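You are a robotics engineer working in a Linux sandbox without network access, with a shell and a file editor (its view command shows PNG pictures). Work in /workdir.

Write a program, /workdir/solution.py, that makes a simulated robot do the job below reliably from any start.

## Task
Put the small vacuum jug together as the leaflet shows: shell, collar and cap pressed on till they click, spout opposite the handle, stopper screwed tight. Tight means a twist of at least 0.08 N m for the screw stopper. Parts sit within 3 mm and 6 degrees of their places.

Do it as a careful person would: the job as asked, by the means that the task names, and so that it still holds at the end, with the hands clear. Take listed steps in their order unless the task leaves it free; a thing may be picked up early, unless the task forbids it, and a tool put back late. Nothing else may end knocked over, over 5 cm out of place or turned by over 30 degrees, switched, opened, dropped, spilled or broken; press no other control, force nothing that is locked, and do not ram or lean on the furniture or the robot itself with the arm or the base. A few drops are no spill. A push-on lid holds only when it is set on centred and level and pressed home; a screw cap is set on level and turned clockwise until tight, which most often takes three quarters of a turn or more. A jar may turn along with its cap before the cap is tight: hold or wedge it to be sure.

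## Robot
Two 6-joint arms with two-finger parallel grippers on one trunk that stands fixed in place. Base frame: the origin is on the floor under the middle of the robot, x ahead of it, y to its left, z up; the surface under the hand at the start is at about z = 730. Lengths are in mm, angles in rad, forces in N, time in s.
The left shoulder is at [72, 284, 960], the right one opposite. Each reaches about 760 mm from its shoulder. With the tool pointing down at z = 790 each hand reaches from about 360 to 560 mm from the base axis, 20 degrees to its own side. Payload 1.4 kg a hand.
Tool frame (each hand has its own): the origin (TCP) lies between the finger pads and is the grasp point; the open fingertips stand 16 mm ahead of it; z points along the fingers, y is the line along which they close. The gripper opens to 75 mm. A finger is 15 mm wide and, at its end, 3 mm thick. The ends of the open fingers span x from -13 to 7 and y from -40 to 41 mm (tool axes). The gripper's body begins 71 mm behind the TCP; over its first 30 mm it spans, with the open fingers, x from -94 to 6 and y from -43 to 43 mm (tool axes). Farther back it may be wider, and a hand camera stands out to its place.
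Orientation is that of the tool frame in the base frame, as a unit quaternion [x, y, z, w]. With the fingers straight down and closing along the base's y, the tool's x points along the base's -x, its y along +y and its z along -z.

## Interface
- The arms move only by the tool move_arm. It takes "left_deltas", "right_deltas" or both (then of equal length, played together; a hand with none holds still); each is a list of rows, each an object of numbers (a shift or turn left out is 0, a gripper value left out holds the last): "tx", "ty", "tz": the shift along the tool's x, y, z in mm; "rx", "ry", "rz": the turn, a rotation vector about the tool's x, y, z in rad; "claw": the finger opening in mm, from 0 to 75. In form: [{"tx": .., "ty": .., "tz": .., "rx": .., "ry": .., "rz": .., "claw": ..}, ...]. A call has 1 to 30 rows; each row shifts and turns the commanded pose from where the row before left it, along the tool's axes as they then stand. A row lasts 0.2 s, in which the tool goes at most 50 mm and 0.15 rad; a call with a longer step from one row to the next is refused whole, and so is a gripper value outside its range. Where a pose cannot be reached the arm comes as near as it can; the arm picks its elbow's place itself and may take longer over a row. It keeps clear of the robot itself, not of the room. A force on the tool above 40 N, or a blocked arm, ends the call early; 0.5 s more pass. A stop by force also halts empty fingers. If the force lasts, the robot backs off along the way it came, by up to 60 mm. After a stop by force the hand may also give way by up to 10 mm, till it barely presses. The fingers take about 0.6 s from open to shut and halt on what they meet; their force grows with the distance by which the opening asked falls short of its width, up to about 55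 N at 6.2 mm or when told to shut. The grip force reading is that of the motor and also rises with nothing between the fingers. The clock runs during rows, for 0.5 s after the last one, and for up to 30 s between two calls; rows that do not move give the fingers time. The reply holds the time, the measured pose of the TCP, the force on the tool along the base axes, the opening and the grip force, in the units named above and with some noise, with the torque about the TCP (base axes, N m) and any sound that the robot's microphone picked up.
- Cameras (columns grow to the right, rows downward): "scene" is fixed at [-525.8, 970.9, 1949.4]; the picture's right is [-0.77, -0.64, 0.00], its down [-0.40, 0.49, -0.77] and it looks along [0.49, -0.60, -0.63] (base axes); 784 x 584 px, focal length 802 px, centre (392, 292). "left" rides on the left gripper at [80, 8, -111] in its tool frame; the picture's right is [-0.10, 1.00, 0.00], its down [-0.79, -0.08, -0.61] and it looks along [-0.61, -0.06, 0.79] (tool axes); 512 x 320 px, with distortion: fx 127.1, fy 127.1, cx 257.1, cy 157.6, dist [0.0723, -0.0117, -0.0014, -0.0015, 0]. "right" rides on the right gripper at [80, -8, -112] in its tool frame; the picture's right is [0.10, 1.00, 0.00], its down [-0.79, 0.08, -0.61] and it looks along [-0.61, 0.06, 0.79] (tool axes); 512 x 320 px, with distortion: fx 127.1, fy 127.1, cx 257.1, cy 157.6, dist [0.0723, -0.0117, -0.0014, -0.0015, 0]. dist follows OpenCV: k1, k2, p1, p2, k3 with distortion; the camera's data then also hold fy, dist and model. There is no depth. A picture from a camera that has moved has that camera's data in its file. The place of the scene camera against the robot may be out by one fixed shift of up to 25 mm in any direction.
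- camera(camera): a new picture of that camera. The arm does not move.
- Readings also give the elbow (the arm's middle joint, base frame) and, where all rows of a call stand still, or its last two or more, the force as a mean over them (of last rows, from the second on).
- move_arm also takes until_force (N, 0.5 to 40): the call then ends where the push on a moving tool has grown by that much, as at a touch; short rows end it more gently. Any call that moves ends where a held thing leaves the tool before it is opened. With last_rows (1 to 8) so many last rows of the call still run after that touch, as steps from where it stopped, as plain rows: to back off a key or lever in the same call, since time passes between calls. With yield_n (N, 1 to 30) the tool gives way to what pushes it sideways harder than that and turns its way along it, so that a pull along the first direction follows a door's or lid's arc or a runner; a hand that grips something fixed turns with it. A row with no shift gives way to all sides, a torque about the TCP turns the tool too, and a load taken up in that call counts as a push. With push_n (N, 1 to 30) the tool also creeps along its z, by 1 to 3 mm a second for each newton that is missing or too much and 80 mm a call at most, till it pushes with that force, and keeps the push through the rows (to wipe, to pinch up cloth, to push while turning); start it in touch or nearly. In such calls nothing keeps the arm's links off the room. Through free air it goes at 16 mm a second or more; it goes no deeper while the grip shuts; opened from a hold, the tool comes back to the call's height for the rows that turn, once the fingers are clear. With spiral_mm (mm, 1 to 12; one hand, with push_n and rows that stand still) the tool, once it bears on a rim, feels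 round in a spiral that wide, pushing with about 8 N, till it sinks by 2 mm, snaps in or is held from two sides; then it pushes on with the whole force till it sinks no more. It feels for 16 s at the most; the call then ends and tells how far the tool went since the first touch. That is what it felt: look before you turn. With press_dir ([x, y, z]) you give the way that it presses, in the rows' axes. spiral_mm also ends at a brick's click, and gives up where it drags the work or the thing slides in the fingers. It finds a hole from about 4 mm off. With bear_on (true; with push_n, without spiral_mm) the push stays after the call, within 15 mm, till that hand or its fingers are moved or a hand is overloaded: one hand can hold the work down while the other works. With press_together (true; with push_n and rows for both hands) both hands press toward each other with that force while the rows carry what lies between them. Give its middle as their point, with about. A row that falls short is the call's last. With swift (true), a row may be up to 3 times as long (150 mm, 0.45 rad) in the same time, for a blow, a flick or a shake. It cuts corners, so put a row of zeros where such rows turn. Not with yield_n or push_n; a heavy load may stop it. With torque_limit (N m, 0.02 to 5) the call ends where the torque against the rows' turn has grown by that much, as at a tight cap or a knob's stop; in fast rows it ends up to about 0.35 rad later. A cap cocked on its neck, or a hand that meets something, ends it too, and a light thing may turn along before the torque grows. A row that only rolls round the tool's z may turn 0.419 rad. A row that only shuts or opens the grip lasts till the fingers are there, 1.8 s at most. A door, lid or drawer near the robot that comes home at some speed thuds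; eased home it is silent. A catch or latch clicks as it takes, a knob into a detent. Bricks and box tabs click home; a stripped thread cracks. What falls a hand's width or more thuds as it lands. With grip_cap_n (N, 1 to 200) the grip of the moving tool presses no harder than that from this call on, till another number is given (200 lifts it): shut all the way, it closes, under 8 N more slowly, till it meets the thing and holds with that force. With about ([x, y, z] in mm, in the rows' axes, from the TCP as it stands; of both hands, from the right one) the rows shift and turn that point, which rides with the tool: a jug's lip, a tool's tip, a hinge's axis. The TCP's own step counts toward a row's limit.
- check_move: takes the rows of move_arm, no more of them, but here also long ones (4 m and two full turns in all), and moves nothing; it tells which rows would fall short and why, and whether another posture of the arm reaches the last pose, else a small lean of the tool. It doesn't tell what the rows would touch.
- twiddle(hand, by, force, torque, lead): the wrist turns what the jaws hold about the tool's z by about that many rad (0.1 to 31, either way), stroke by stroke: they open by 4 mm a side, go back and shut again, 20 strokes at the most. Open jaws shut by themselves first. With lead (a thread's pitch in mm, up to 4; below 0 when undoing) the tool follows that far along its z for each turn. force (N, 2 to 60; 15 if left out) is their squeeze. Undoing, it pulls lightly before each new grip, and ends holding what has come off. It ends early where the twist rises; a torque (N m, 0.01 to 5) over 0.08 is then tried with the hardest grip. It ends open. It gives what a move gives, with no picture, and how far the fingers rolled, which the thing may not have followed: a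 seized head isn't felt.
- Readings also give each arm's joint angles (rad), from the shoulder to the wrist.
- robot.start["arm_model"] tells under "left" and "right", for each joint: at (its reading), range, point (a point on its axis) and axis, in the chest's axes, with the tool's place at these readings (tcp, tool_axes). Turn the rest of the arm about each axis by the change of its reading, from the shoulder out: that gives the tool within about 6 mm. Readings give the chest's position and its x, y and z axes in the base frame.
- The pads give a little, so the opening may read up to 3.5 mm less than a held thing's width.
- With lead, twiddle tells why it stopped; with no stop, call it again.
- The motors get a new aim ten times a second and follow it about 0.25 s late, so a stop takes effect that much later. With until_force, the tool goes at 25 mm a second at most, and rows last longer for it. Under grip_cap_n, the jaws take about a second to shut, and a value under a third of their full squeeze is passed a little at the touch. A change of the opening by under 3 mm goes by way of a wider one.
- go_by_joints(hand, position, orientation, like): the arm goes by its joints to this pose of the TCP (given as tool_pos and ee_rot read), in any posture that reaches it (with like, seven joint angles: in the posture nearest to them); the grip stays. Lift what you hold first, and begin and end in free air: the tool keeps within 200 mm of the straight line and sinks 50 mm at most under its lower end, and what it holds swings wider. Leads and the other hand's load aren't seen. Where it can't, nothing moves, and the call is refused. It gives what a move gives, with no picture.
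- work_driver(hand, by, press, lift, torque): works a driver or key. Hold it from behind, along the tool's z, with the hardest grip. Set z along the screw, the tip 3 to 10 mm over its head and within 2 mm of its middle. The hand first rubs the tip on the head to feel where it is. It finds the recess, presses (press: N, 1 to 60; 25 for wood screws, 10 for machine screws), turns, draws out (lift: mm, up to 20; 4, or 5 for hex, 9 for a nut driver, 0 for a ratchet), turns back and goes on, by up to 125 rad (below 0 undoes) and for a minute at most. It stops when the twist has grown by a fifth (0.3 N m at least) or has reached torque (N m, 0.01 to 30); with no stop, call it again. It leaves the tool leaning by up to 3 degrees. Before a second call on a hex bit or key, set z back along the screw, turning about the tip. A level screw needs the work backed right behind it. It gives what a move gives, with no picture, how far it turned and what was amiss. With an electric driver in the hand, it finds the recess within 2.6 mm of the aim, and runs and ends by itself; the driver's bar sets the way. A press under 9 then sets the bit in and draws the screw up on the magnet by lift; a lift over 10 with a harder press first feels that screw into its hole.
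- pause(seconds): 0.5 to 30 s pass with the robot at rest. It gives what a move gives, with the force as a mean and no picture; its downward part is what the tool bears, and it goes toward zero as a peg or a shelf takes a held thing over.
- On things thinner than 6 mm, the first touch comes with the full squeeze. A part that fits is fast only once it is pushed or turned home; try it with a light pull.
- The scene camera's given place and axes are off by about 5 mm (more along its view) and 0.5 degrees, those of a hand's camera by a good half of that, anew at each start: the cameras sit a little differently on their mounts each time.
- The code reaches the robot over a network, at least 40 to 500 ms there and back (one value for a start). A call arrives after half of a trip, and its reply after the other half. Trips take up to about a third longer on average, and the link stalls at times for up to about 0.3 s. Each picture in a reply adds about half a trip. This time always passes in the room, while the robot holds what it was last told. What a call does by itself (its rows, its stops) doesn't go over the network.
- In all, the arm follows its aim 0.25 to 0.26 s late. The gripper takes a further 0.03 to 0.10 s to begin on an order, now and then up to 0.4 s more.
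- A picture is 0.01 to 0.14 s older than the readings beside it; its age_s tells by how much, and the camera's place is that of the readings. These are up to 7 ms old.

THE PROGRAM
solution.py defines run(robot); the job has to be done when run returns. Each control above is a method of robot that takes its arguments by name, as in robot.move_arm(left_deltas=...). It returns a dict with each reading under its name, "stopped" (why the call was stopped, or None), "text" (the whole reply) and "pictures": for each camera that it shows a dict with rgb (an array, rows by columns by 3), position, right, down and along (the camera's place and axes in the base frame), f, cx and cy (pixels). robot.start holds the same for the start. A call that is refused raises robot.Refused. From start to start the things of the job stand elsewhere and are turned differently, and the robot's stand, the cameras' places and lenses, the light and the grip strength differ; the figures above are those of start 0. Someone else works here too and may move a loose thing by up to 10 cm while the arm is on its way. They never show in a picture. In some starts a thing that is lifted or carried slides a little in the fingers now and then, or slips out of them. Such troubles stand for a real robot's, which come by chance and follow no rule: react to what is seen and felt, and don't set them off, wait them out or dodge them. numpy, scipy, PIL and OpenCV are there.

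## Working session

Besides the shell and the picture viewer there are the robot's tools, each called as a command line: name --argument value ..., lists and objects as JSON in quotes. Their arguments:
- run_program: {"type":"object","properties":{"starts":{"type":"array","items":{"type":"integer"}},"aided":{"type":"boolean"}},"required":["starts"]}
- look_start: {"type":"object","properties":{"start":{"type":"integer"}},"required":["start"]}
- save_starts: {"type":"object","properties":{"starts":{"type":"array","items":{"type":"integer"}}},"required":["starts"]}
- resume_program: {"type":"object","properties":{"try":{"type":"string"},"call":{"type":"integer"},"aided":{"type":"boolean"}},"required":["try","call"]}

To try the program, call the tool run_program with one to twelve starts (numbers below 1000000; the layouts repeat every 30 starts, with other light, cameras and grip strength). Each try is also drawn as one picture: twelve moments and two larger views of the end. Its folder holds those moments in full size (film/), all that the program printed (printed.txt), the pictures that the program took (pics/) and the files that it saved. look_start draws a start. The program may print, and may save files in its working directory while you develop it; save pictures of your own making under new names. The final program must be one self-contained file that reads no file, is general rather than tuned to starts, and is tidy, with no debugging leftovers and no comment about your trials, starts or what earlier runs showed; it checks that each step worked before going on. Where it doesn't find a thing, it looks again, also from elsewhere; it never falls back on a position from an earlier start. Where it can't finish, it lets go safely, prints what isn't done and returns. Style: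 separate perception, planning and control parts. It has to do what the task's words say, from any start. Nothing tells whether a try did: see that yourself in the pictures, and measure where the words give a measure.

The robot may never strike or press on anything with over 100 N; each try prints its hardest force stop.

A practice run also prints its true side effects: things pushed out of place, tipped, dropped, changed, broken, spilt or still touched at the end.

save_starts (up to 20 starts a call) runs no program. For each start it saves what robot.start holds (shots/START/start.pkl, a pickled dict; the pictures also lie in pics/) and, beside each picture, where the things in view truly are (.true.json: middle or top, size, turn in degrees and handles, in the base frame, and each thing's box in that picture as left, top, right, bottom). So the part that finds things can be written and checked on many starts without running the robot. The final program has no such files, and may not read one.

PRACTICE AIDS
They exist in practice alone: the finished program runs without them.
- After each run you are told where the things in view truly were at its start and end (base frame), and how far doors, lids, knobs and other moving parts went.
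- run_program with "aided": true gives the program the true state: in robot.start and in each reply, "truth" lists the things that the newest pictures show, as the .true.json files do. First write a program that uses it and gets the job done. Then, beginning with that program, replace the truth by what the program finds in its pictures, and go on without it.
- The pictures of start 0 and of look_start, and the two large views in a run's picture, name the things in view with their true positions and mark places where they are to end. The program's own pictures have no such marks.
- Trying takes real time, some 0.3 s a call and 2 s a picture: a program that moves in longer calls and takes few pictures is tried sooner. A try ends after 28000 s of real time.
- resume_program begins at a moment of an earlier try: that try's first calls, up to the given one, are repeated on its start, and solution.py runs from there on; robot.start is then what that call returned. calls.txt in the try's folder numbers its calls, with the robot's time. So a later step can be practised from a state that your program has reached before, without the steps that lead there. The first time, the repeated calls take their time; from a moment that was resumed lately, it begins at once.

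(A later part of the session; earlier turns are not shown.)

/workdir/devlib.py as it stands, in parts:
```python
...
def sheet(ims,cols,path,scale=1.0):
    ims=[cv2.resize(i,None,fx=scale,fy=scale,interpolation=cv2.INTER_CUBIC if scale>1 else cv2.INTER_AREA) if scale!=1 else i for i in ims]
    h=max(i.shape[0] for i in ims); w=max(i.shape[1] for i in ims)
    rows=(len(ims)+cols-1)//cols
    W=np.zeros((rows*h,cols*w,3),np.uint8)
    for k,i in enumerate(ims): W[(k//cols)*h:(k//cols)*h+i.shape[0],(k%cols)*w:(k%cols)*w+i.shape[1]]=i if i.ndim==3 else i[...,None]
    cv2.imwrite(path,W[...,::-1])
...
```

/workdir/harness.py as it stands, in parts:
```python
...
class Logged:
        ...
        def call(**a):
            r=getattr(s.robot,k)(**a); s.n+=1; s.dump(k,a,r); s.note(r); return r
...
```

```bash
cd /workdir; cat src/f_control.py src/g_job.py
```

```text
# ======================================================================================
# Control
# ======================================================================================

class Arms:
    """Moves the arms by their joints. The aim leads each joint by what friction and load hold back."""

    FRICTION = np.array([[0.4, 0.2, 0.3, 0.6, 0.7, 0.6], [0, 0.11, 0.11, 0.12, 0.12, 0]]) * DEG
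    STIFFNESS = np.array([80, 80, 80, 10, 10, 10]) * 1000.0

    def __init__(self, robot, world):
        self.robot, self.world = robot, world
        self.aim = {hand: world.kin[hand].at.copy() for hand in HANDS}
        self.command = {hand: world.kin[hand].tool for hand in HANDS}
        self.load = {hand: np.zeros(6) for hand in HANDS}
        self.weight = {hand: 0.0 for hand in HANDS}
        self.reply, self.heard = robot.start, []

    def take(self, reply):
        self.reply = reply
        self.heard += [line[6:].strip() for line in reply["text"].splitlines() if line.startswith("heard:")]
        for hand in HANDS:
            self.world.note_tool(hand, Pose(reply[hand + "_tool_pos"], Rotation.from_quat(reply[hand + "_ee_rot"]).as_matrix()))
            self.world.gaps[hand] = reply[hand + "_finger_gap"]
        return reply

    def read(self, hand):
        return self.world.joints[hand].q

    def friction(self, hand, q):
        """How far friction lets each joint lag; it grows with the weight on the joint."""
        return self.FRICTION[0] + self.FRICTION[1] * np.abs(self.world.weight_torques(hand, q))

    def holding(self, hand, q):
        """The aim that holds the arm, with what it carries, at a posture."""
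        tool, points, axes = self.world.kin[hand].chain(q)
        return q + self.load[hand] + np.cross(axes, tool.p - points)[:, 2] * self.weight[hand] / self.STIFFNESS

    def picture(self, camera):
        return self.world.stamp(Picture(camera, self.robot.camera(camera=camera)["pictures"][camera]))

    def play(self, hand, aims, claws=None, **options):
        """Sends one row for each aim, or more where the step is too long for a row."""
        kin, rows = self.world.kin[hand], []
        for aim, claw in zip(aims, claws or [None] * len(aims)):
            step = self.command[hand].inv() @ kin.forward(aim)
            count = 1 + int(max(np.linalg.norm(step.p) / 42, np.linalg.norm(rotvec(step.R)) / 0.13))
            for q in np.linspace(self.aim[hand], aim, count + 1)[1:]:
                step = self.command[hand].inv() @ kin.forward(q)
                shift, turn = np.round(step.p, 1), np.round(rotvec(step.R), 4)
                self.command[hand] = self.command[hand] @ Pose(shift, rot(turn))
                rows.append(dict(zip(("tx", "ty", "tz", "rx", "ry", "rz"), np.r_[shift, turn].tolist())))
                if claw is not None:
                    rows[-1]["claw"] = float(np.clip(claw, 0, OPEN))
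            self.aim[hand] = np.array(aim)
        for first in range(0, len(rows), 30):
            reply = self.take(self.robot.move_arm(**{hand + "_deltas": rows[first:first + 30]}, **options))
            if reply["stopped"] or "out of reach" in reply["text"]:
                self.take_over(hand)
                return False
        return True

    def take_over(self, hand):
        """After a stop the robot's aim is its own: sets it to where the arm stands."""
        self.aim[hand] = self.within(hand, self.holding(hand, self.read(hand)))
        pose = self.command[hand] = self.world.kin[hand].forward(self.aim[hand])
        self.take(self.robot.go_by_joints(hand=hand, position=pose.p.tolist(),
                                          orientation=Rotation.from_matrix(pose.R).as_quat().tolist()))

    def within(self, hand, q):
        kin = self.world.kin[hand]
        return np.clip(q, kin.limits[:, 0] + 0.004, kin.limits[:, 1] - 0.004)

    def follow(self, hand, way, pace=30, **options):
        """Goes through postures at `pace` mm a row."""
        points = [self.read(hand)]
        for q in way:
            points += list(np.linspace(points[-1], q, 2 + int(sweep(points[-1], q) / pace))[1:])
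            if pace > 12 and q is not way[-1]:
                points.append(q)
        aims, side = [], np.clip((self.aim[hand] - self.holding(hand, points[0])) / self.friction(hand, points[0]), -1, 1)
        for before, q in zip(points, points[1:]):
            side = np.clip(side + (q - before) / (0.08 * DEG), -1, 1)
            aims.append(self.within(hand, self.holding(hand, q) + 0.9 * side * self.friction(hand, q)))
        return self.play(hand, aims + aims[-1:], **options)

    def travel(self, hand, goal):
        way = Room(self.world, hand).path(goal)
        if way is None:
            raise Trouble("no free way for the %s arm" % hand)
        if not self.follow(hand, way):
            raise Trouble("the %s arm was stopped on its way" % hand)

    def posture(self, hand, tool):
        q = self.world.reading_for(hand, tool)
        if q is None or self.world.kin[hand].slack(q) < 0:
            raise Trouble("a pose is out of the %s arm's reach" % hand)
        return q

    def straight(self, hand, tool, pace):
        """Postures every `pace` mm on the straight way to a pose."""
        start = self.world.tool(hand)
        turn = rotvec(tool.R @ start.R.T)
        count = 1 + int((np.linalg.norm(tool.p - start.p) + 200 * np.linalg.norm(turn)) / pace)
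        return [self.posture(hand, Pose(start.p + s * (tool.p - start.p), rot(s * turn) @ start.R))
                for s in np.arange(1, count + 1) / count]

    def line(self, hand, tool, pace=8):
        return self.follow(hand, self.straight(hand, tool, pace), 12)

    def sway(self, hand, way, cycles=3, lead=0.0, learn=False, strength=1.35, **options):
        """Goes slowly through postures while the aims swing about them, so that the joints don't stick."""
        goal, course = way[-1], way[-1] - way[max(len(way) - 3, 0)]
        way = np.array([self.holding(hand, q) for q in way]) + lead
        count = 4 * cycles
        swing = (-1.0) ** (np.arange(count) // 2) * np.minimum(strength, 0.65 + 0.065 * np.arange(count)[::-1])
        along = np.linspace(0, len(way) - 1, count - 2)
        points = np.stack([np.interp(along, range(len(way)), joint) for joint in way.T], 1)
        points = np.vstack([points, way[-1], way[-1]])
        friction = self.friction(hand, goal)
        points += 0.3 * friction * np.clip(course / (1.5 * DEG), -1, 1)
        aims = points + swing[:, None] * friction * self.world.kin[hand].signs * [1, 1, -1, 1, -1, 1]
        self.world.joints[hand] = Joints(self.read(hand))
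        done = self.play(hand, [self.within(hand, q) for q in np.vstack([aims, points[-2:]])], **options)
        if done and learn:
            self.load[hand] = np.clip(self.load[hand] + learn * (goal - self.read(hand)), -2.5 * DEG, 2.5 * DEG)
        return done

    def settle(self, hand, tool, point=PINCH, within=0.8, rounds=5):
        """Brings the point (in the tool's frame) to where the pose has it, and learns the joints' load."""
        for turn in range(rounds):
            self.sway(hand, [self.posture(hand, tool)], learn=0.8 if turn < 2 else 0.5)
            if np.linalg.norm((self.world.tool(hand).apply(point) - tool.apply(point)) * [1, 1, 0.6]) < within:
                return True
        return False

    def dipped(self, hand, q, depth):
        """The posture with the shoulder alone turned so that the tool is lower by `depth`."""
        tool, points, axes = self.world.kin[hand].chain(q)
        return q - np.eye(6)[1] * depth / np.cross(axes[1], tool.p - points[1])[2]

    def dip(self, hand, depth):
        """Lowers the tool by the shoulder alone. The other joints stay stuck, so its course is exact."""
        goal = self.dipped(hand, self.read(hand), depth)
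        lead = np.sign(goal - self.read(hand)) * self.friction(hand, goal)
        aims = np.tile(self.aim[hand], (5, 1))
        aims[:, 1] = np.linspace(self.holding(hand, self.read(hand)) + lead / 2, self.holding(hand, goal) + lead, 4)[[0, 1, 2, 3, 3], 1]
        return self.play(hand, list(aims))

    def glide(self, hand, tool, strength=1.0, **options):
        """Takes the tool straight to a pose, swaying."""
        way = self.straight(hand, tool, 10)
        return self.sway(hand, [self.read(hand)] + way, 2 + len(way) // 2, strength=strength, **options)

    def relax(self, hand):
        """Takes the strain out of the joints."""
        aim = self.within(hand, self.holding(hand, self.read(hand)))
        self.play(hand, list(np.linspace(self.aim[hand], aim, 4)[1:]))

    def strain(self, hand, point, force, torque=np.zeros(3)):
        """The lead of the aim at which the arm bears on a point with a force (N) and a torque (N mm)."""
        _, points, axes = self.world.true_chain(hand, self.world.joints[hand])
        return (np.cross(axes, point - points) @ force + axes @ torque) / self.STIFFNESS

    def fingers(self, hand, gap, force=30):
        self.play(hand, [self.aim[hand]] * 3, [gap] * 3, grip_cap_n=force)
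        return self.world.gaps[hand]


# ======================================================================================
# Job
# ======================================================================================

SEEN = 0.3
SEARCH = [(0, 0), (0, 0)] + [r * np.array([np.cos(2.4 * k), np.sin(2.4 * k)]) for k, r in enumerate(np.linspace(0.7, 2.4, 10))]


class Job:
    """The leaflet's steps."""

    def __init__(self, robot):
        self.world = World(robot.start)
        self.arms = Arms(robot, self.world)
        self.pictures = []

    # ---- looking

    def look(self, *cameras):
        """Takes pictures into the filter. Gives, for each part in view, how well they bear it out."""
        support = {}
        for camera in cameras:
            self.pictures = self.pictures[-7:] + [self.arms.picture(camera)]
            for name, (value, _) in fit_picture(self.world, self.pictures[-1], list(self.world.parent)).items():
                support[name] = max(value, support.get(name, 0))
        return support

    def confirm(self, name, *cameras):
        if self.look(*cameras).get(name, 0) < SEEN:
            raise Trouble("the %s is not where it should be" % name)

    def check_hold(self, name, hand, *cameras, slide=1.0):
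        """Measures anew how the part lies in the fingers."""
        self.feel_hold(name, hand)
        self.world.loosen(name, slide * np.array([1, 0.1, 1, 0.3 * DEG, 1.2 * DEG, 0.3 * DEG]), PINCH)
        self.confirm(name, hand, *cameras)

    def feel_hold(self, name, hand):
        if abs(self.world.gaps[hand] - PARTS[name].width + 1) > 3.5:
            raise Trouble("the fingers do not hold the %s" % name)

    def watch(self, hand, points, busy):
        """Brings a hand's camera to where it sees the points well, clear of the other arm's postures `busy`."""
        world, other = self.world, OTHER[hand]
        keep_off = np.vstack([world.arm_balls(other, Joints(q), OPEN) for q in busy])
        across = (world.tool(other, Joints(busy[-1])) @ world.mount[other]).p - points.mean(0)
        q = viewpoint(world, hand, points, across, keep_off, 125 + 0.55 * np.ptp(points[:, 2]))
        if q is not None:
            self.arms.travel(hand, q)

    # ---- moving

    def go(self, hand, goal, then=()):
        """Travels to a posture; the other arm first makes room for it and for the postures `then`."""
        world, other = self.world, OTHER[hand]
        load = Room(world, hand).load
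        mine = np.vstack([np.vstack([world.arm_balls(hand, Joints(q), OPEN), placed(world.tool(hand, Joints(q)), load)])
                          for q in [*np.linspace(self.arms.read(hand), goal, 5)[1:], *then]])
        if ball_gap(mine, world.arm_balls(other)) < 35:
            self.park(other)
        self.arms.travel(hand, goal)

    def park(self, hand):
        if sweep(self.arms.read(hand), parked(self.world, hand)) > 30:
            self.arms.travel(hand, parked(self.world, hand))

    def holding_at(self, name, hand, pose):
        """The tool's pose that gives the held part this pose."""
        return pose @ self.world.relative(hand, name)

    # ---- handling

    def take(self, name, move):
        world, arms, hand = self.world, self.arms, move.hand

        def at(lift=0.0):
            return grasp(name, world.pose(name), move.azimuth, move.pitch).shifted(UP * lift)

        q = arms.posture(hand, at())
        arms.fingers(hand, opening(name))
        self.go(hand, Room(world, hand).raised(q, SHAPES[name].height - PARTS[name].tip + 30), [q])
        self.confirm(name, hand)
        arms.line(hand, at(9))
        arms.settle(hand, at(6), rounds=1)
        self.confirm(name, hand)
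        arms.settle(hand, at(), within=1.2)
        arms.fingers(hand, 0)
        self.feel_hold(name, hand)
        tool, pose = world.tool(hand), world.pose(name)
        aside = tool.local(pose.apply(UP * PARTS[name].tip))[1] * tool.R[:, 1]
        world.put(name, hand, pose.shifted(-aside), [0.3, 0.6, 0.3, 0.2 * DEG, 0.2 * DEG, 0.2 * DEG])
        world.loosen(name, [1.2, 0, 1.2, 0.7 * DEG, 1.2 * DEG, 0.7 * DEG], PINCH)
        arms.weight[hand] = PARTS[name].weight
        arms.follow(hand, [Room(world, hand).raised(arms.read(hand), 28)], 6)
        self.check_hold(name, hand)

    def let_go(self, name, hand, parent):
        world, arms = self.world, self.arms
        arms.weight[hand] = 0
        arms.relax(hand)
        pose = world.pose(name)
        arms.fingers(hand, opening(name))
        world.put(name, parent, pose, [1.5, 1.5, 2, 2 * DEG, 2 * DEG, 3 * DEG])
        room, q = Room(world, hand), arms.read(hand)
        arms.follow(hand, [room.raised(q, h) for h in np.linspace(0, SHAPES[name].height - PARTS[name].tip + 28, 5)[1:]], 7)

    def put_down(self, name, hand, goal):
        """Stands the held part on the table."""
        arms = self.arms
        q = arms.posture(hand, self.holding_at(name, hand, goal))
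        self.go(hand, Room(self.world, hand).raised(q, 28), [q])
        self.check_hold(name, hand, slide=3)
        arms.settle(hand, self.holding_at(name, hand, goal.shifted(UP * 12)), within=2.5)
        for _ in range(3):
            arms.glide(hand, self.holding_at(name, hand, goal.shifted(-2 * UP)))
            if self.world.pose(name).p[2] < TABLE + 1:
                break
        self.let_go(name, hand, None)
        self.world.put_on_table(name, self.world.pose(name).p, self.world.pose(name).yaw, 2)
        self.confirm(name, hand)

    # ---- setting a part on the jug

    def over_seat(self, name, turn, height):
        seat = seat_of(self.world, name)
        return Pose(seat.p + UP * height, seat.R if name == "collar" else turn)

    def height(self, name):
        return self.world.pose(name).p[2] - seat_of(self.world, name).p[2]

    def past(self, name, gate):
        """From the gate to the part's point that has to pass it."""
        own, other, level = gate
        return self.world.pose(name).apply(UP * own) - self.world.pose(other).apply(UP * level)

    def bring(self, name, hand, turn):
        """Holds the part over the jug, with the other hand's camera looking on."""
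        world, arms = self.world, self.arms
        clear = headroom(world, name) + 14
        high, low = (arms.posture(hand, self.holding_at(name, hand, self.over_seat(name, turn, h))) for h in (clear, 0))
        self.go(hand, high, [low])
        self.feel_hold(name, hand)
        seat = seat_of(world, name).p
        ends = [seat + UP * z for z in (0, min(clear, 30) + SHAPES[name].height)]
        self.watch(OTHER[hand], np.vstack([end + 28 * np.vstack([np.eye(3)[:2], -np.eye(3)[:2]]) for end in ends]), [high, low])
        self.check_hold(name, hand, OTHER[hand], slide=3)
        if self.past(name, PARTS[name].gates[0])[2] > 20:
            arms.settle(hand, self.holding_at(name, hand, self.over_seat(name, turn, clear - 4)), world.relative(name, hand).p, 1.5)

    def tap(self, name, hand, turn, gate, offset, free, look):
        """Aims the part at a gate from a little above, and dips it in."""
        world, arms = self.world, self.arms
        own, other, level = gate

        def start():
            goal = self.over_seat(name, turn, 0)
            goal.p = world.pose(other).apply(UP * level) + np.append(offset, -own)
            return arms.dipped(hand, arms.posture(hand, self.holding_at(name, hand, goal)), -7)

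        def miss():
            _, points, axes = world.true_chain(hand, world.joints[hand])
            course = np.cross(axes[1], world.pose(name).apply(UP * own) - points[1])
            away = self.past(name, gate)
            return np.linalg.norm((away - course * away[2] / course[2])[:2] - offset) + max(0, abs(away[2] - 7) - 4)

        if self.past(name, gate)[2] > 12:
            arms.glide(hand, world.tool(hand, Joints(start())))
        elif self.past(name, gate)[2] < 3:
            arms.dip(hand, self.past(name, gate)[2] - 6)
        if look:
            arms.sway(hand, [start()], learn=0.6 * free)
            self.check_hold(name, hand, OTHER[hand])
        for turn_no in range(8):
            if miss() < (0.4 if free else 0.8) + 0.06 * turn_no:
                break
            arms.sway(hand, [start()], learn=0.45 if free else 0.2)
        for _ in range(2):
            arms.dip(hand, self.past(name, gate)[2] + 6)
            if self.past(name, gate)[2] < -3:
                break

    def thread(self, name, hand, turn):
        """Takes the part through its gates."""
        gates = PARTS[name].gates
        misses = dict.fromkeys(gates, 0)
        while ahead := [gate for gate in gates if self.past(name, gate)[2] > -3]:
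            gate = ahead[0]
            if misses[gate] == len(SEARCH):
                raise Trouble("the %s does not go on the %s" % (name, gate[1]))
            if misses[gate]:
                self.jostle(gate[1])
            self.tap(name, hand, turn, gate, np.array(SEARCH[misses[gate]]), gate is gates[0], gate is gates[0] or misses[gate])
            self.feel_hold(name, hand)
            misses[gate] += 1

    def jostle(self, name):
        """Allows for what a touch may have done to the jug."""
        self.world.loosen("foot", [0.7, 0.7, 0, 0, 0, 0.5 * DEG])
        if name == "liner":
            self.world.loosen(name, [0.2, 0.2, 0, 0.3 * DEG, 0.3 * DEG, 0])

    def sink(self, name, hand, turn):
        """Lowers the part till it rests."""
        while (height := self.height(name)) > 1:
            self.arms.glide(hand, self.holding_at(name, hand, self.over_seat(name, turn, max(height - 16, -2))))
            if height - self.height(name) < 1.5:
                break

    def press(self, name, hand, forces):
        """Bears on the part with growing force, till it clicks."""
        arms, q = self.arms, self.arms.read(hand)
        per_newton = arms.strain(hand, self.world.pose(name).p, -UP)
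        for before, force in zip((0,) + forces, forces):
            if arms.heard:
                break
            arms.sway(hand, [q + per_newton * before, q + per_newton * force], 2, strength=1.1)

    def set_on(self, name, hand, turn):
        part = PARTS[name]
        self.bring(name, hand, turn)
        self.arms.heard.clear()
        self.thread(name, hand, turn)
        self.sink(name, hand, turn)
        if part.clicks:
            self.press(name, hand, (4, 8, 12, 16, 21, 26))
            if not self.arms.heard:
                raise Trouble("the %s did not click" % name)
        elif self.height(name) > 1.5:
            self.press(name, hand, (3,))
        self.let_go(name, hand, part.on)
        self.jostle(None)
        self.check_seat(name, hand, OTHER[hand])

    def check_seat(self, name, *cameras):
        """Makes sure that the part sits in its place, and from then on takes it to be there."""
        world, part = self.world, PARTS[name]
        self.confirm(name, *cameras)
        pose, seat = world.pose(name), seat_of(world, name)
        if np.linalg.norm(pose.p - seat.p) > 3.5 or pose.tilt > 4 * DEG:
            raise Trouble("the %s does not sit in its place" % name)
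        world.put(name, part.on, Pose(np.append((pose.p + seat.p)[:2] / 2, seat.p[2]), rot(UP * pose.yaw)),
                  [0.7, 0.7, 0.3, 0.4 * DEG, 0.4 * DEG, 2 * DEG])

    def fit(self, name):
        for _ in range(3):
            move, last = plan_move(self.world, name)
            self.take(name, move)
            if last:
                return self.set_on(name, move.hand, move.goal.R)
            self.put_down(name, move.hand, move.goal)
        raise Trouble("the %s cannot be brought to the jug" % name)

    def place_foot(self):
        move = plan_site(self.world)
        if move is not None:
            self.take("foot", move)
            self.put_down("foot", move.hand, move.goal)
```

```bash
cd /workdir; cat dj.py solution.py build.py harness.py t7.py; cat dv.py
```

```text
"""dev harness round Job: logging, truth boot, saved states"""
from dv import *
from S import *
import harness, pickle, sys, traceback, os, time
def fmt(v): return '['+' '.join('%.1f'%x for x in v)+']'
class Dev(Job):
    def __init__(s,robot,state=None):
        s.out=open('out.txt','w',buffering=1); s.t0=time.time()
        if state is None: s.rb=harness.Logged(robot); Job.__init__(s,s.rb)
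        else:
            d,arms,n=pickle.load(open(state,'rb')); s.rb=harness.Logged(robot,n); s.__dict__.update(d); s.arms=Arms(s.rb,s.world); s.arms.__dict__.update(arms)
        A=s.arms; take=A.take
        def logged(reply):
            n=len(A.heard); r=take(reply); s.line(r,A.heard[n:]); return r
        A.take=logged; play=A.play
        def played(hand,*a,**k): s.hand=hand; return play(hand,*a,**k)
        A.play=played; s.hand='left'
        fp=S.__dict__.setdefault('_fit',S.fit_picture)
        def fitted(W,pic,names):
            v=fp(W,pic,names)
            if W is s.world:
                s.p('  look',pic.camera,' '.join('%s %.2f/%.1f'%(n[:4],*x) for n,x in v.items() if x[0]<.3 or W.parent.get(n) or n in('foot',getattr(s,'name',''))),s.held(),s.truth_of(getattr(s,'name','')))
                cv2.imwrite(f'o_{s.rb.n:03d}_{pic.camera}.jpg',overlay(W,pic,3 if pic.camera!='scene' else 2)[...,::-1])
            return v
        S.fit_picture=fitted
    def p(s,*a): print('[%d]'%s.rb.n,*a,file=s.out)
    def truth_of(s,name):
        t=[t for t in s.rb.truth.values() if NAMES.get(t['name'])==name and t['call']==s.rb.n]
        if not t or name not in s.world.parent: return ''
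        t=t[0]; P=s.world.pose(name); c=P.apply([{'shell':22,'collar':8.5}.get(name,0),0,SHAPES[name].height/2])
        return '| true %s z%s tilt %d err %s'%(fmt(t['centre']),fmt(t['foot_top_z']),t['tilt'],fmt(c-t['centre']))
    def held(s):
        W=s.world; o=''
        for n,p in W.parent.items():
            if p in HANDS or n==getattr(s,'name','') and p:
                P=W.pose(n)
                if PARTS[n].on in W.parent and np.linalg.norm((P.p-seat_of(W,n).p)[:2])<25: o+=' off%s lean%s'%(fmt(P.p-seat_of(W,n).p),fmt(P.R[:2,2]/DEG))
                if p in HANDS and sys._getframe(1).f_code.co_name=='fitted': r=W.relative(n,p).inv(); o+=' pinch%s'%fmt(r.apply(PINCH))
        return o
    def line(s,r,heard):
        f=sys._getframe(2); names=[]
        while f:
            if '/src/' in f.f_code.co_filename and f.f_code.co_name not in('play','run','fit','set_on','follow'): names.append(f.f_code.co_name)
            f=f.f_back
        h=s.hand; s.p('/'.join(names[:3][::-1]),h[0],s.held() or fmt(s.world.tool(h).apply(PINCH)),'F',fmt(r[h+'_ft_force']),'gap',r[h+'_finger_gap'],'STOP '+r['stopped'] if r['stopped'] else '','HEARD %s'%heard if heard else '')
    def save(s,tag):
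        d={k:v for k,v in s.__dict__.items() if k not in('out','rb','arms','t0')}
        pickle.dump((d,{k:v for k,v in s.arms.__dict__.items() if k not in('robot','world','take','play')},s.rb.n),open(f'state_{tag}.pk','wb')); s.p('STATE',tag,'t=%d'%(time.time()-s.t0))
    def take(s,name,move):
        s.name=name; s.p('MOVE',name,move.hand,'pitch %d az %d'%(move.pitch/DEG,wrap(move.azimuth)/DEG),fmt(s.world.pose(name).p),'->',fmt(move.goal.p)); Job.take(s,name,move)
    def fit(s,name):
        s.save('pre_'+name); Job.fit(s,name); s.p('DONE',name)
    def boot(s):
        W,A=s.world,s.arms
        def fill():
            for n,(p,y,t) in truth_table(s.rb.truth.values()).items():
                if n not in W.parent: W.put_on_table(n,p[:2],y,3)
        fill()
        for c in ('scene','left','right'): S.fit_picture(W,W.stamp(Picture(c,s.rb.start['pictures'][c])),list(W.parent))
        mid=np.mean([W.pose(n).p for n in W.parent],0)
        for h in HANDS: s.park(h)
        s.look('scene'); fill()
        for h in HANDS:
            b=W.kin[h].base; az=heading(mid-b)
            for r,da,dz,pt,z in ((330,0,-.8,15,980),(400,-.3,.8,25,980),(300,.3,0,0,950)):
                a=az+da; q=reachable(W,h,pinching(np.r_[b[:2]+r*np.array([np.cos(a),np.sin(a)]),z],a+dz,pt*DEG))
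                if q is None: continue
                A.travel(h,q); s.look(h); fill()
            s.park(h)
def guarded(robot,f,state=None):
    j=Dev(robot,state)
    try: f(j)
    except Trouble as e: j.p('TROUBLE',e); j.save('trouble')
    except Exception: j.p('CRASH',traceback.format_exc())
import sys; sys.path.insert(0,'/workdir')
from dj import *
def go(j):
    j.boot(); j.place_foot()
    for n in ('buffer','liner','shell','seal','collar','infuser'): j.fit(n)
    j.save('pre_stopper')
def run(robot): guarded(robot,go)
import sys,glob
def source(): return ''.join(open(f).read() for f in sorted(glob.glob('/workdir/src/[a-z]_*.py')))
def load():
    import types
    m=types.ModuleType('S'); sys.modules['S']=m
    for f in sorted(glob.glob('/workdir/src/[a-z]_*.py')): exec(compile(open(f).read(),f,'exec'),m.__dict__)
    return m
if __name__=='__main__':
    open('/workdir/solution.py','w').write(source())
"""dev wrapper: logs every call for offline study"""
import pickle, zlib, numpy as np, time
class Logged:
    def __init__(s,robot,first=0):
        s.robot=robot; s.start=robot.start; s.Refused=robot.Refused; s.n=first; s.f=open('log.pk','wb'); s.dump('start',{},robot.start); s.truth={}; s.note(robot.start)
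    def dump(s,k,a,r): pickle.dump((k,a,r),s.f); s.f.flush()
    def note(s,r):
        for t in r.get('truth') or []: s.truth[t['name']]=dict(t,call=s.n)
    def __getattr__(s,k):
        def call(**a):
            r=getattr(s.robot,k)(**a); s.n+=1; s.dump(k,a,r); s.note(r); return r
        return call
def read_log(path):
    out=[]
    with open(path,'rb') as f:
        while True:
            try: out.append(pickle.load(f))
            except Exception: return out
import sys
from dv import *
from harness import read_log
def crop_at(run,calls,state,name,half=45,sc=5,z=0):
    L=read_log(f'runs/{run}/log.pk'); W,aim,load,n=pickle.load(open(f'runs/{run}/state_{state}.pk','rb'))
    return L,W,n
run=sys.argv[1]; first=int(sys.argv[2]); ims=[]
L=read_log(f'runs/{run}/log.pk')
import glob
for spec in sys.argv[3:]:
    c,u,v,h=map(int,spec.split(','))
    d=list(L[c-first][2]['pictures'].values())[0]
    im=d['rgb'][max(v-h,0):v+h,max(u-h,0):u+h]
    ims.append(cv2.resize(im,(480,480),interpolation=cv2.INTER_CUBIC))
sheet(ims,min(3,len(ims)),'v/a.png')
import build, numpy as np, cv2, pickle
S=build.load()
from devlib import sheet, load_start
from geo import NAMES, truth_pos
np.set_printoptions(suppress=True,linewidth=200,precision=2)
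def truth_table(things):
    out={}
    for t in things:
        if t['name'] in NAMES:
            n=NAMES[t['name']]; out[n]=(truth_pos(t),np.radians(t['yaw'])+(np.pi if n=='shell' else 0),t['tilt'])
    return out
def read_pose(r,h): return S.Pose(r[h+'_tool_pos'],S.Rotation.from_quat(r[h+'_ee_rot']).as_matrix())
def overlay(W,pic,scale=2,balls=False,names=None,crop=None):
    im=cv2.resize(pic.rgb,None,fx=scale,fy=scale,interpolation=cv2.INTER_CUBIC)
    for o in S.outlines(W,pic,names if names is not None else list(W.parent)):
        for (u,v),w in zip((o.pixels+.5)*scale-.5,o.weights):
            cv2.circle(im,(int(round(u)),int(round(v))),0 if scale<4 else 1,(0,255,0) if w>.7 else (0,255,255),-1)
    if balls:
        cam=pic.frame[0]; h,w=pic.rgb.shape[:2]
        u,v=np.meshgrid(np.arange(w),np.arange(h)); px=np.stack([u,v],-1).reshape(-1,1,2).astype('f4')
        K=np.array([[pic.focal[0],0,pic.centre[0]],[0,pic.focal[1],pic.centre[1]],[0,0,1]])
        xy=cv2.undistortPoints(px,K,pic.dist).reshape(-1,2); P=cam.apply(np.c_[xy,np.ones(len(xy))]*3000)
        m=np.concatenate([S.behind_balls(pic.arms,p,cam.p) for p in np.array_split(P,20)]).reshape(h,w)
        m=cv2.resize(m.astype('u1'),None,fx=scale,fy=scale,interpolation=cv2.INTER_NEAREST)
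        cv2.drawContours(im,cv2.findContours(m,cv2.RETR_LIST,cv2.CHAIN_APPROX_NONE)[0],-1,(255,0,255),1)
    if crop is not None: im=im[crop[1]*scale:crop[3]*scale,crop[0]*scale:crop[2]*scale]
    return im
def side_view(W,pic,name,pose=None,px=4,draw=True,span=None):
    """picture warped onto the vertical plane through the part's axis that faces the camera"""
    S.outlines(W,pic,[]); cam=pic.frame[0]; P=pose or pic.poses[name]; sh=S.SHAPES[name]; eye=P.local(cam.p)
    a=S.unit(eye*[1,1,0]); r=np.cross(S.UP,a); w,z0,z1=span or (sh.radius+8,-12,sh.height+14)
    x=np.arange(-w,w,1/px); z=np.arange(z1,z0,-1/px)
    X=P.apply(x[None,:,None]*r+z[:,None,None]*S.UP)
    im=cv2.remap(pic.rgb,pic.project(cam.local(X)).astype('f4'),None,cv2.INTER_CUBIC)
    im=(255*np.clip(im/max(np.percentile(im,99),60),0,1)**.8).astype('u1')
    if draw:
        pts=sh.outline(eye,3)[0]; t=(eye@a)/((eye-pts)@a); Q=eye+(pts-eye)*t[:,None]
        for u,v in zip((Q@r+w)*px,(z1-Q[:,2])*px): cv2.circle(im,(int(round(u)),int(round(v))),0,(0,255,0),-1)
    for zz in range(int(z0/10)*10,int(z1),10): cv2.putText(im,str(zz),(0,int((z1-zz)*px)+4),0,.3,(255,0,0))
    return im,np.degrees(np.arctan2(eye[2]-sh.height/2,np.hypot(*eye[:2]))),np.linalg.norm(eye-S.UP*sh.height/2)
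def replay(run,cb=None):
    from harness import read_log
    L=read_log(f'/workdir/runs/{run}/log.pk') if not run.startswith('006') else pickle.load(open(f'/workdir/runs/{run}/log.pkl','rb'))
    W=S.World(L[0][2]); pics=[]; seen={}
    for i,(k,a,r) in enumerate(L):
        for n,(p,y,t) in truth_table(r.get('truth') or []).items():
            if t: W.forget(n)
            elif n not in W.parent or np.linalg.norm(p-seen[n])>4: W.put_on_table(n,p[:2],y,2); seen[n]=p
        if 'left_tool_pos' in r and i:
            for h in S.HANDS: W.note_tool(h,read_pose(r,h)); W.gaps[h]=r[h+'_finger_gap']
        for c,d in (r.get('pictures') or {}).items():
            pic=W.stamp(S.Picture(c,d)); v=S.fit_picture(W,pic,list(W.parent)); S.outlines(W,pic,[])
            pics.append((i,pic,v,{n:pic.frame[0].inv()@p for n,p in pic.poses.items()}))
            if cb: cb(W,i,pic,v)
    return W,pics
```

```bash
cd /workdir; sed -n '/pre_buffer/,$p' runs/022_start27/out.txt | cut -c1-220; ls runs/022_start27 | head -60 | tr '\n' ' '
```

```text
[18] STATE pre_buffer t=31
[18] MOVE buffer left pitch 0 az -53 [335.3 171.3 730.0] -> [324.8 31.4 742.0]
[19] take/fingers l [263.6 491.7 1099.4] F [0.8 0.4 0.6] gap 75.0  
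[20] take/go/travel l [448.8 111.5 1086.9] F [-0.1 -1.0 1.0] gap 75.0  
[21] take/go/travel l [330.2 174.2 781.9] F [-0.8 1.1 1.7] gap 75.0  
[22]   look left foot 0.68/0.5 buff 0.62/1.0 coll 0.00/0.4  | true [335.0 171.0 738.0] z[730.0 746.0] tilt 0 err [0.3 0.4 -0.1]
[23] take/line l [332.6 172.3 754.6] F [-3.6 2.8 1.6] gap 75.0  
[24] take/settle/sway l [333.1 171.2 751.1] F [-0.7 0.4 -1.1] gap 75.0  
[25]   look left foot 0.63/0.4 buff 0.53/1.0 coll 0.00/0.2  | true [335.0 171.0 738.0] z[730.0 746.0] tilt 0 err [0.3 0.5 -0.1]
[26] take/settle/sway l [335.3 171.4 746.9] F [2.2 -0.8 0.4] gap 75.0  
[27] take/fingers l [335.3 171.5 746.9] F [-0.7 0.5 -0.1] gap 53.0  
[28] take l [335.5 171.4 772.5] F [-0.3 0.0 -2.5] gap 53.0  
[29]   look left foot 0.78/0.5 buff 0.35/1.0  pinch[0.6 0.0 17.2] | true [335.0 171.0 764.0] z[756.0 772.0] tilt 0 err [-0.5 -0.1 -0.4]
[30] bring/go/travel l  off[-3.1 2.7 22.8] lean[0.5 -0.3] F [-0.7 1.2 1.1] gap 53.0  
[31] bring/watch/travel r  off[-3.4 2.5 22.5] lean[0.5 -0.4] F [1.3 -1.6 2.4] gap 75.0  
[32]   look left foot 0.79/0.7 buff 0.59/1.0  off[-1.9 1.4 22.5] lean[-3.4 2.0] pinch[0.4 -0.2 18.1] | true [322.0 34.0 774.0] z[764.0 783.0] tilt 2 err [0.5 -0.9 -1.5]
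[33]   look right foot 0.74/0.8 buff 0.55/0.7 infu 0.00/0.8  off[-2.5 2.2 24.1] lean[-2.3 1.3] pinch[0.7 -0.6 16.6] | true [322.0 34.0 774.0] z[764.0 783.0] tilt 2 err [0.0 -0.2 0.1]
[34] tap/glide/sway l  off[0.9 -4.3 13.1] lean[-0.8 0.8] F [-2.8 2.1 0.1] gap 53.0  
[35] thread/tap/sway l  off[1.4 -3.4 12.4] lean[-0.7 0.8] F [1.6 -0.8 -0.4] gap 53.0  
[36]   look left foot 0.78/0.8 buff 0.51/0.9  off[3.2 -4.2 13.4] lean[-2.8 2.4] pinch[0.2 -0.3 15.5] | true [327.0 28.0 762.0] z[752.0 773.0] tilt 4 err [0.8 -0.4 1.5]
[37]   look right foot 0.76/0.8 buff 0.42/0.7 infu 0.00/0.7  off[3.1 -4.0 13.7] lean[-2.5 2.3] pinch[0.3 -0.4 15.2] | true [327.0 28.0 762.0] z[752.0 773.0] tilt 4 err [0.7 -0.3 1.8]
[38] thread/tap/sway l  off[3.2 -2.6 14.6] lean[-0.9 0.8] F [-1.4 1.4 -0.8] gap 53.0  
[39] thread/tap/dip l  off[-1.4 2.1 2.9] lean[0.4 -0.4] F [-1.0 0.5 3.9] gap 53.0  
[40] sink/glide/sway l  off[-0.6 1.9 3.0] lean[0.4 -0.4] F [0.0 -0.8 2.1] gap 53.0  
[41] press/sway l  off[-0.6 1.3 2.8] lean[0.4 -0.4] F [1.4 -1.7 2.9] gap 53.0  
[42] let_go/relax l  off[-0.9 1.8 3.3] lean[0.5 -0.6] F [3.0 -2.9 0.3] gap 53.0  
[43] let_go/fingers l  off[-1.3 2.0 3.2] lean[0.5 -0.6] F [0.5 0.2 -0.1] gap 74.9  
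[44] let_go l  off[-0.9 1.8 3.3] lean[0.5 -0.6] F [-0.2 -0.1 -3.0] gap 74.9  
[45]   look left foot 0.75/0.9 buff 0.98/0.7  off[-2.2 1.9 1.3] lean[3.5 -1.5] | true [323.0 33.0 752.0] z[741.0 764.0] tilt 6 err [0.5 0.3 -0.6]
[46]   look right foot 0.76/0.9 buff 0.79/0.6 infu 0.00/0.6  off[-2.5 2.0 1.2] lean[4.1 -1.8] | true [323.0 33.0 752.0] z[741.0 764.0] tilt 6 err [0.4 0.4 -0.8]
[46] TROUBLE the buffer does not sit in its place
[46] STATE trouble t=78
calls.txt film film.png log.pk o_000_left.jpg o_000_right.jpg o_000_scene.jpg o_003_scene.jpg o_005_left.jpg o_007_left.jpg o_009_left.jpg o_012_right.jpg o_014_right.jpg o_016_right.jpg o_022_left.jpg o_025_left.jpg o_029_left.jpg o_032_left.jpg o_033_right.jpg o_036_left.jpg o_037_right.jpg o_045_left.jpg o_046_right.jpg out.txt pics printed.txt solution.py state_pre_buffer.pk state_trouble.pk 
```

```bash
cd /workdir; sed -n '/pre_shell/,/DONE shell/p' runs/022_start15/out.txt | cut -c1-200
```

```text
[111] STATE pre_shell t=184
[111] MOVE shell left pitch 20 az -39 [516.0 368.2 730.1] -> [346.0 -4.3 741.9]
[112] take/fingers l [249.0 98.0 848.7] F [1.1 -1.6 0.2] gap 74.5  
[113] go/park/travel r [274.3 -474.3 1087.2] F [2.6 -0.5 2.6] gap 68.3  
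[114] take/go/travel l [505.6 338.9 920.4] F [-7.6 -1.5 -0.9] gap 74.5  
[115] take/go/travel l [515.7 368.5 921.6] F [-5.5 -1.7 -0.6] gap 74.5  
[116]   look left foot 0.91/0.7 line 0.75/0.9 seal 0.00/0.9 infu 0.00/0.7 shel 0.55/1.0  | true [495.0 376.0 804.0] z[730.0 878.0] tilt 0 err [1.0 1.5 0.1]
[117] take/line l [515.3 368.5 889.7] F [-0.4 -1.1 2.2] gap 74.5  
[118] take/settle/sway l [514.6 368.7 884.3] F [-0.1 0.2 -0.2] gap 74.5  
[119]   look left foot 0.88/0.7 line 0.79/0.9 seal 0.00/0.6 infu 0.00/0.6 shel 0.57/1.0  | true [495.0 376.0 804.0] z[730.0 878.0] tilt 0 err [1.0 1.5 0.1]
[120] take/settle/sway l [516.6 369.1 879.5] F [3.8 1.0 0.2] gap 74.5  
[121] take/settle/sway l [515.6 367.6 876.4] F [1.8 1.2 0.6] gap 74.5  
[122] take/settle/sway l [516.1 367.8 877.0] F [-1.1 0.0 -1.6] gap 74.5  
[123] take/fingers l [515.9 367.8 877.0] F [-1.1 -1.1 0.2] gap 50.0  
[124] take l [517.6 368.2 903.0] F [1.0 -0.3 -4.8] gap 50.0  
[125]   look left foot 0.87/0.7 line 0.81/0.9 seal 0.00/1.0 shel 0.69/1.0  pinch[0.9 -0.1 147.4] | true [497.0 376.0 829.0] z[755.0 903.0] tilt 0 err [2.2 1.3 1.0]
[126] bring/go/travel l  off[4.3 -8.5 197.1] lean[-2.7 3.1] F [4.6 -6.7 4.1] gap 50.0  
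[127] bring/go/travel l  off[-1.6 -0.2 168.9] lean[-0.1 0.1] F [-1.2 0.3 -1.7] gap 50.0  
[128] bring/watch/travel r  off[-0.9 0.6 168.4] lean[-0.2 -0.1] F [-0.3 -0.2 2.5] gap 68.3  
[129] bring/watch/travel r  off[-1.0 0.8 167.9] lean[-0.2 -0.1] F [0.3 -0.9 1.9] gap 68.3  
[130]   look left foot 0.68/0.4 line 0.81/0.2 shel 0.75/1.0  off[-1.6 -1.2 168.1] lean[0.1 0.1] pinch[1.4 -0.3 147.6] | true [323.0 -1.0 984.0] z[909.0 1058.0] tilt 0 err [0.1 0.9 0.0]
[131]   look right foot 0.66/0.7 line 0.73/1.0 shel 0.91/0.4  off[-0.7 -1.8 167.8] lean[-0.2 0.2] pinch[1.3 -0.4 147.7] | true [323.0 -1.0 984.0] z[909.0 1058.0] tilt 0 err [0.7 0.3 -0.4]
[132] bring/settle/sway l  off[-0.1 -0.5 161.3] lean[0.1 -0.2] F [3.6 -4.5 1.8] gap 50.0  
[133] tap/glide/sway l  off[3.9 -2.0 52.4] lean[-0.7 0.8] F [0.5 -1.9 1.1] gap 50.0  
[134] tap/glide/sway l  off[1.0 2.5 28.5] lean[-0.6 0.3] F [-1.1 1.0 -3.3] gap 50.0  
[135] thread/tap/sway l  off[3.8 -2.5 33.7] lean[-1.0 1.0] F [0.8 -2.5 -1.6] gap 50.0  
[136]   look left foot 0.60/0.3 shel 0.78/1.0  off[3.7 -2.1 33.5] lean[-1.0 1.0] pinch[1.4 -0.4 147.7] | true [327.0 0.0 848.0] z[772.0 925.0] tilt 2 err [0.0 -0.0 1.0]
[137]   look right foot 0.68/0.6 shel 0.67/0.9  off[3.9 -2.3 33.1] lean[-0.9 1.0] pinch[1.8 -0.5 148.0] | true [327.0 0.0 848.0] z[772.0 925.0] tilt 2 err [0.3 -0.2 0.5]
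[138] thread/tap/sway l  off[1.8 -0.6 30.5] lean[-0.8 0.8] F [-1.8 1.6 -4.4] gap 50.0  
[139] thread/tap/sway l  off[3.8 -2.9 33.4] lean[-0.9 1.2] F [0.0 -1.0 -1.4] gap 50.0  
[140] thread/tap/sway l  off[2.0 -1.0 31.9] lean[-0.7 0.8] F [0.4 0.6 -2.3] gap 50.0  
[141] thread/tap/dip l  off[-0.6 0.9 23.7] lean[0.1 0.1] F [-3.1 2.9 -0.9] gap 50.0  
[142] thread/tap/dip l  off[-0.2 1.2 23.6] lean[0.1 0.0] F [-4.0 4.9 -1.1] gap 50.0  
[143] thread/tap/dip l  off[2.0 -0.7 29.4] lean[-0.5 0.7] F [2.9 -3.0 -3.9] gap 50.0  
[144] thread/tap/sway l  off[1.7 -0.4 29.1] lean[-0.7 0.6] F [1.3 -2.0 -1.9] gap 50.0  
[145]   look left foot 0.69/0.2 shel 0.75/1.0  off[1.5 0.1 29.0] lean[-0.7 0.5] pinch[1.5 -0.4 147.8] | true [326.0 2.0 844.0] z[768.0 920.0] tilt 1 err [-0.5 -0.3 0.6]
[146]   look right foot 0.61/0.6 shel 0.63/0.9  off[1.9 -0.3 28.6] lean[-0.8 0.6] pinch[1.8 -0.4 148.1] | true [326.0 2.0 844.0] z[768.0 920.0] tilt 1 err [-0.2 -0.5 0.1]
[147] thread/tap/dip l  off[0.2 1.2 23.1] lean[-0.2 0.1] F [-2.3 3.3 -1.1] gap 50.0  
[148] thread/tap/dip l  off[0.2 1.0 23.1] lean[-0.2 0.1] F [-2.7 2.6 -1.2] gap 50.0  
[149] thread/tap/dip l  off[1.9 -0.1 27.2] lean[-0.6 0.5] F [-0.3 -0.7 -4.7] gap 50.0  
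[150] thread/tap/sway l  off[2.7 -0.8 29.9] lean[-0.6 0.7] F [-0.4 1.5 -3.0] gap 50.0  
[151]   look left foot 0.65/0.2 shel 0.75/1.0  off[2.6 -0.6 30.0] lean[-0.7 0.7] pinch[1.5 -0.4 147.8] | true [327.0 2.0 845.0] z[769.0 922.0] tilt 1 err [-0.3 -0.7 0.6]
[152]   look right foot 0.65/0.6 shel 0.65/0.9  off[3.1 -0.9 30.0] lean[-0.8 0.8] pinch[1.6 -0.3 147.9] | true [327.0 2.0 845.0] z[769.0 922.0] tilt 1 err [-0.1 -0.9 0.5]
[153] thread/tap/dip l  off[0.5 0.6 23.5] lean[-0.2 0.2] F [-2.8 2.5 -1.7] gap 50.0  
[154] thread/tap/dip l  off[0.9 1.1 23.4] lean[-0.1 0.2] F [-2.8 3.3 -0.8] gap 50.0  
[155] thread/tap/dip l  off[3.6 -1.7 31.1] lean[-0.9 1.0] F [1.7 -1.6 -3.1] gap 50.0  
[156] thread/tap/sway l  off[2.0 -1.0 32.5] lean[-0.7 0.9] F [1.5 -1.6 -1.8] gap 50.0  
[157]   look left foot 0.65/0.2 shel 0.77/1.0  off[1.4 -0.4 32.6] lean[-0.7 0.9] pinch[1.5 -0.3 147.8] | true [326.0 2.0 848.0] z[772.0 924.0] tilt 1 err [-0.3 -0.4 0.2]
[158]   look right foot 0.69/0.6 shel 0.63/0.9  off[1.8 -0.8 32.7] lean[-0.7 1.0] pinch[1.5 -0.3 147.7] | true [326.0 2.0 848.0] z[772.0 924.0] tilt 1 err [-0.2 -0.6 0.2]
[159] thread/tap/dip l  off[-1.1 1.6 24.0] lean[0.2 0.0] F [-1.8 1.3 -0.4] gap 50.0  
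[160] thread/tap/dip l  off[-0.5 1.6 23.3] lean[0.1 0.0] F [-1.4 1.7 -0.1] gap 50.0  
[161] thread/tap/dip l  off[1.7 -1.1 31.1] lean[-0.6 0.9] F [1.9 -1.1 -2.9] gap 50.0  
[162] thread/tap/sway l  off[2.0 -2.2 32.9] lean[-0.8 1.0] F [-1.8 1.8 -2.8] gap 50.0  
[163]   look left foot 0.66/0.2 shel 0.78/1.0  off[1.9 -2.1 32.8] lean[-0.9 1.0] pinch[1.5 -0.3 147.8] | true [326.0 0.0 848.0] z[772.0 925.0] tilt 2 err [-0.2 0.3 0.3]
[164]   look right foot 0.67/0.6 shel 0.66/0.9  off[2.2 -2.3 32.8] lean[-1.0 1.1] pinch[1.5 -0.3 147.8] | true [326.0 0.0 848.0] z[772.0 925.0] tilt 2 err [-0.1 0.2 0.3]
[165] thread/tap/sway l  off[1.9 -3.1 32.7] lean[-0.7 0.9] F [1.9 -1.8 -1.5] gap 50.0  
[166] thread/tap/sway l  off[1.9 -3.2 32.2] lean[-0.7 0.8] F [0.4 -0.4 -2.3] gap 50.0  
[167] thread/tap/sway l  off[1.6 -2.2 30.4] lean[-0.7 0.7] F [1.8 -2.3 -1.4] gap 50.0  
[168] thread/tap/dip l  off[-1.7 2.0 19.1] lean[0.4 -0.5] F [-1.7 1.7 -1.0] gap 50.0  
[169] thread/tap/sway l  off[1.8 -1.6 17.2] lean[-0.5 0.7] F [0.2 -0.1 -2.5] gap 50.0  
[170] thread/tap/dip l  off[-2.0 1.6 7.6] lean[0.4 -0.4] F [-2.1 3.6 -0.8] gap 50.0  
[171] sink/glide/sway l  off[0.5 -1.3 0.8] lean[-0.2 0.4] F [0.3 0.7 -0.3] gap 50.0  
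[172] press/sway l  off[-0.0 -1.6 1.2] lean[-0.1 0.4] F [2.3 -1.7 3.3] gap 50.0  
[173] press/sway l  off[-1.1 -1.1 -0.8] lean[-0.0 0.3] F [-1.5 2.1 3.8] gap 50.0  HEARD ['snap']
[174] let_go/relax l  off[-0.1 -2.1 -0.2] lean[-0.2 0.5] F [-1.1 0.9 -0.1] gap 50.0  
[175] let_go/fingers l  off[0.1 -2.1 0.0] lean[-0.2 0.5] F [1.2 -1.5 0.0] gap 75.0  
[176] let_go l  off[-0.1 -2.1 -0.2] lean[-0.2 0.5] F [-1.0 0.6 -3.0] gap 75.0  
[177]   look left foot 0.68/0.2 line 0.80/0.3 shel 0.73/0.7  off[-0.2 -1.1 -0.7] lean[0.3 -0.1] | true [325.0 1.0 816.0] z[742.0 890.0] tilt 0 err [0.1 -1.7 -0.6]
[178]   look right foot 0.63/0.3 line 0.91/0.4 shel 0.63/0.9  off[-0.7 -0.9 0.2] lean[0.3 -0.1] | true [325.0 1.0 816.0] z[742.0 890.0] tilt 0 err [-0.6 -1.3 0.3]
[178] DONE shell
```

```bash
cd /workdir; cat > t13.py <<'E'
"""crops of overlays + raw around the held part: python t13.py RUN call[,u,v,half]..."""
import sys,glob,cv2,numpy as np
from devlib import sheet
run=sys.argv[1]; ims=[]
for spec in sys.argv[2:]:
    a=list(map(int,spec.split(','))); f=glob.glob(f'runs/{run}/o_{a[0]:03d}_*.jpg')[0]; im=cv2.imread(f)[...,::-1]
    if len(a)>1:
        u,v,h=[3*x for x in a[1:]]; im=cv2.resize(im[max(v-h,0):v+h,max(u-h,0):u+h],(480,480),interpolation=cv2.INTER_CUBIC)
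    else: im=cv2.resize(im,(768,480),interpolation=cv2.INTER_AREA)
    ims.append(np.ascontiguousarray(im))
sheet(ims,min(3 if ims[0].shape[1]==480 else 2,len(ims)),'v/a.png')
E
rm -f v/a.png; python t13.py 022_start27 29 32 33 37
```

```text
(no output)
```

View /workdir/v/a.png

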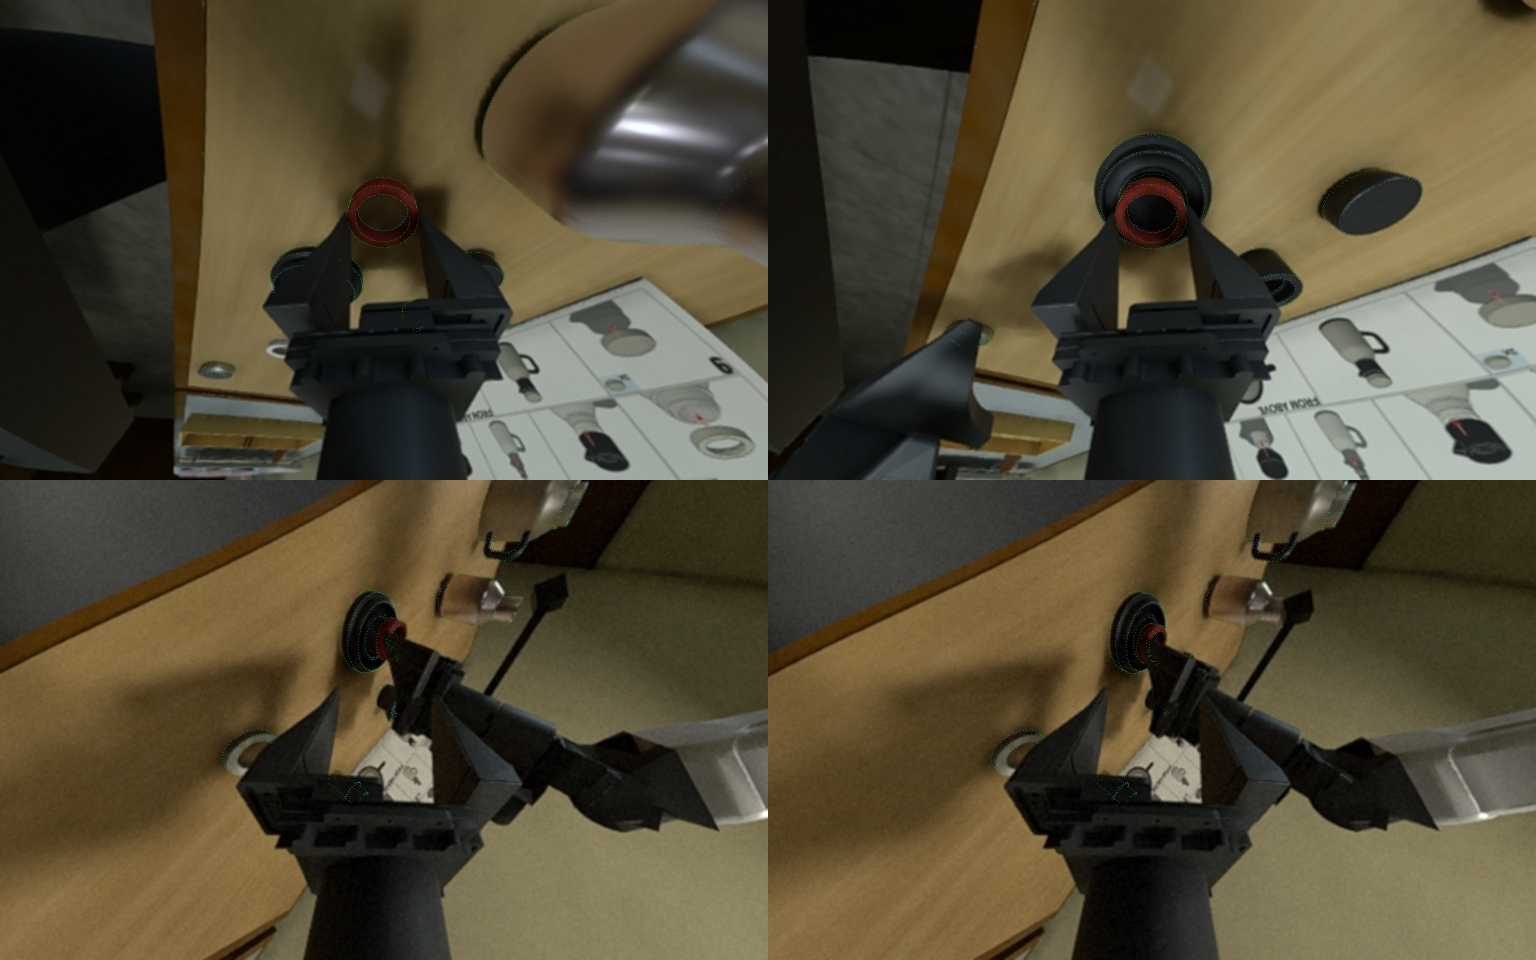

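```bash
cd /workdir; rm -f v/a.png; python t13.py 022_start27 25,255,140,36 29,255,140,32 32,255,140,32 33,258,106,28 36,255,140,32 37,258,106,28
```

```text
(no output)
```

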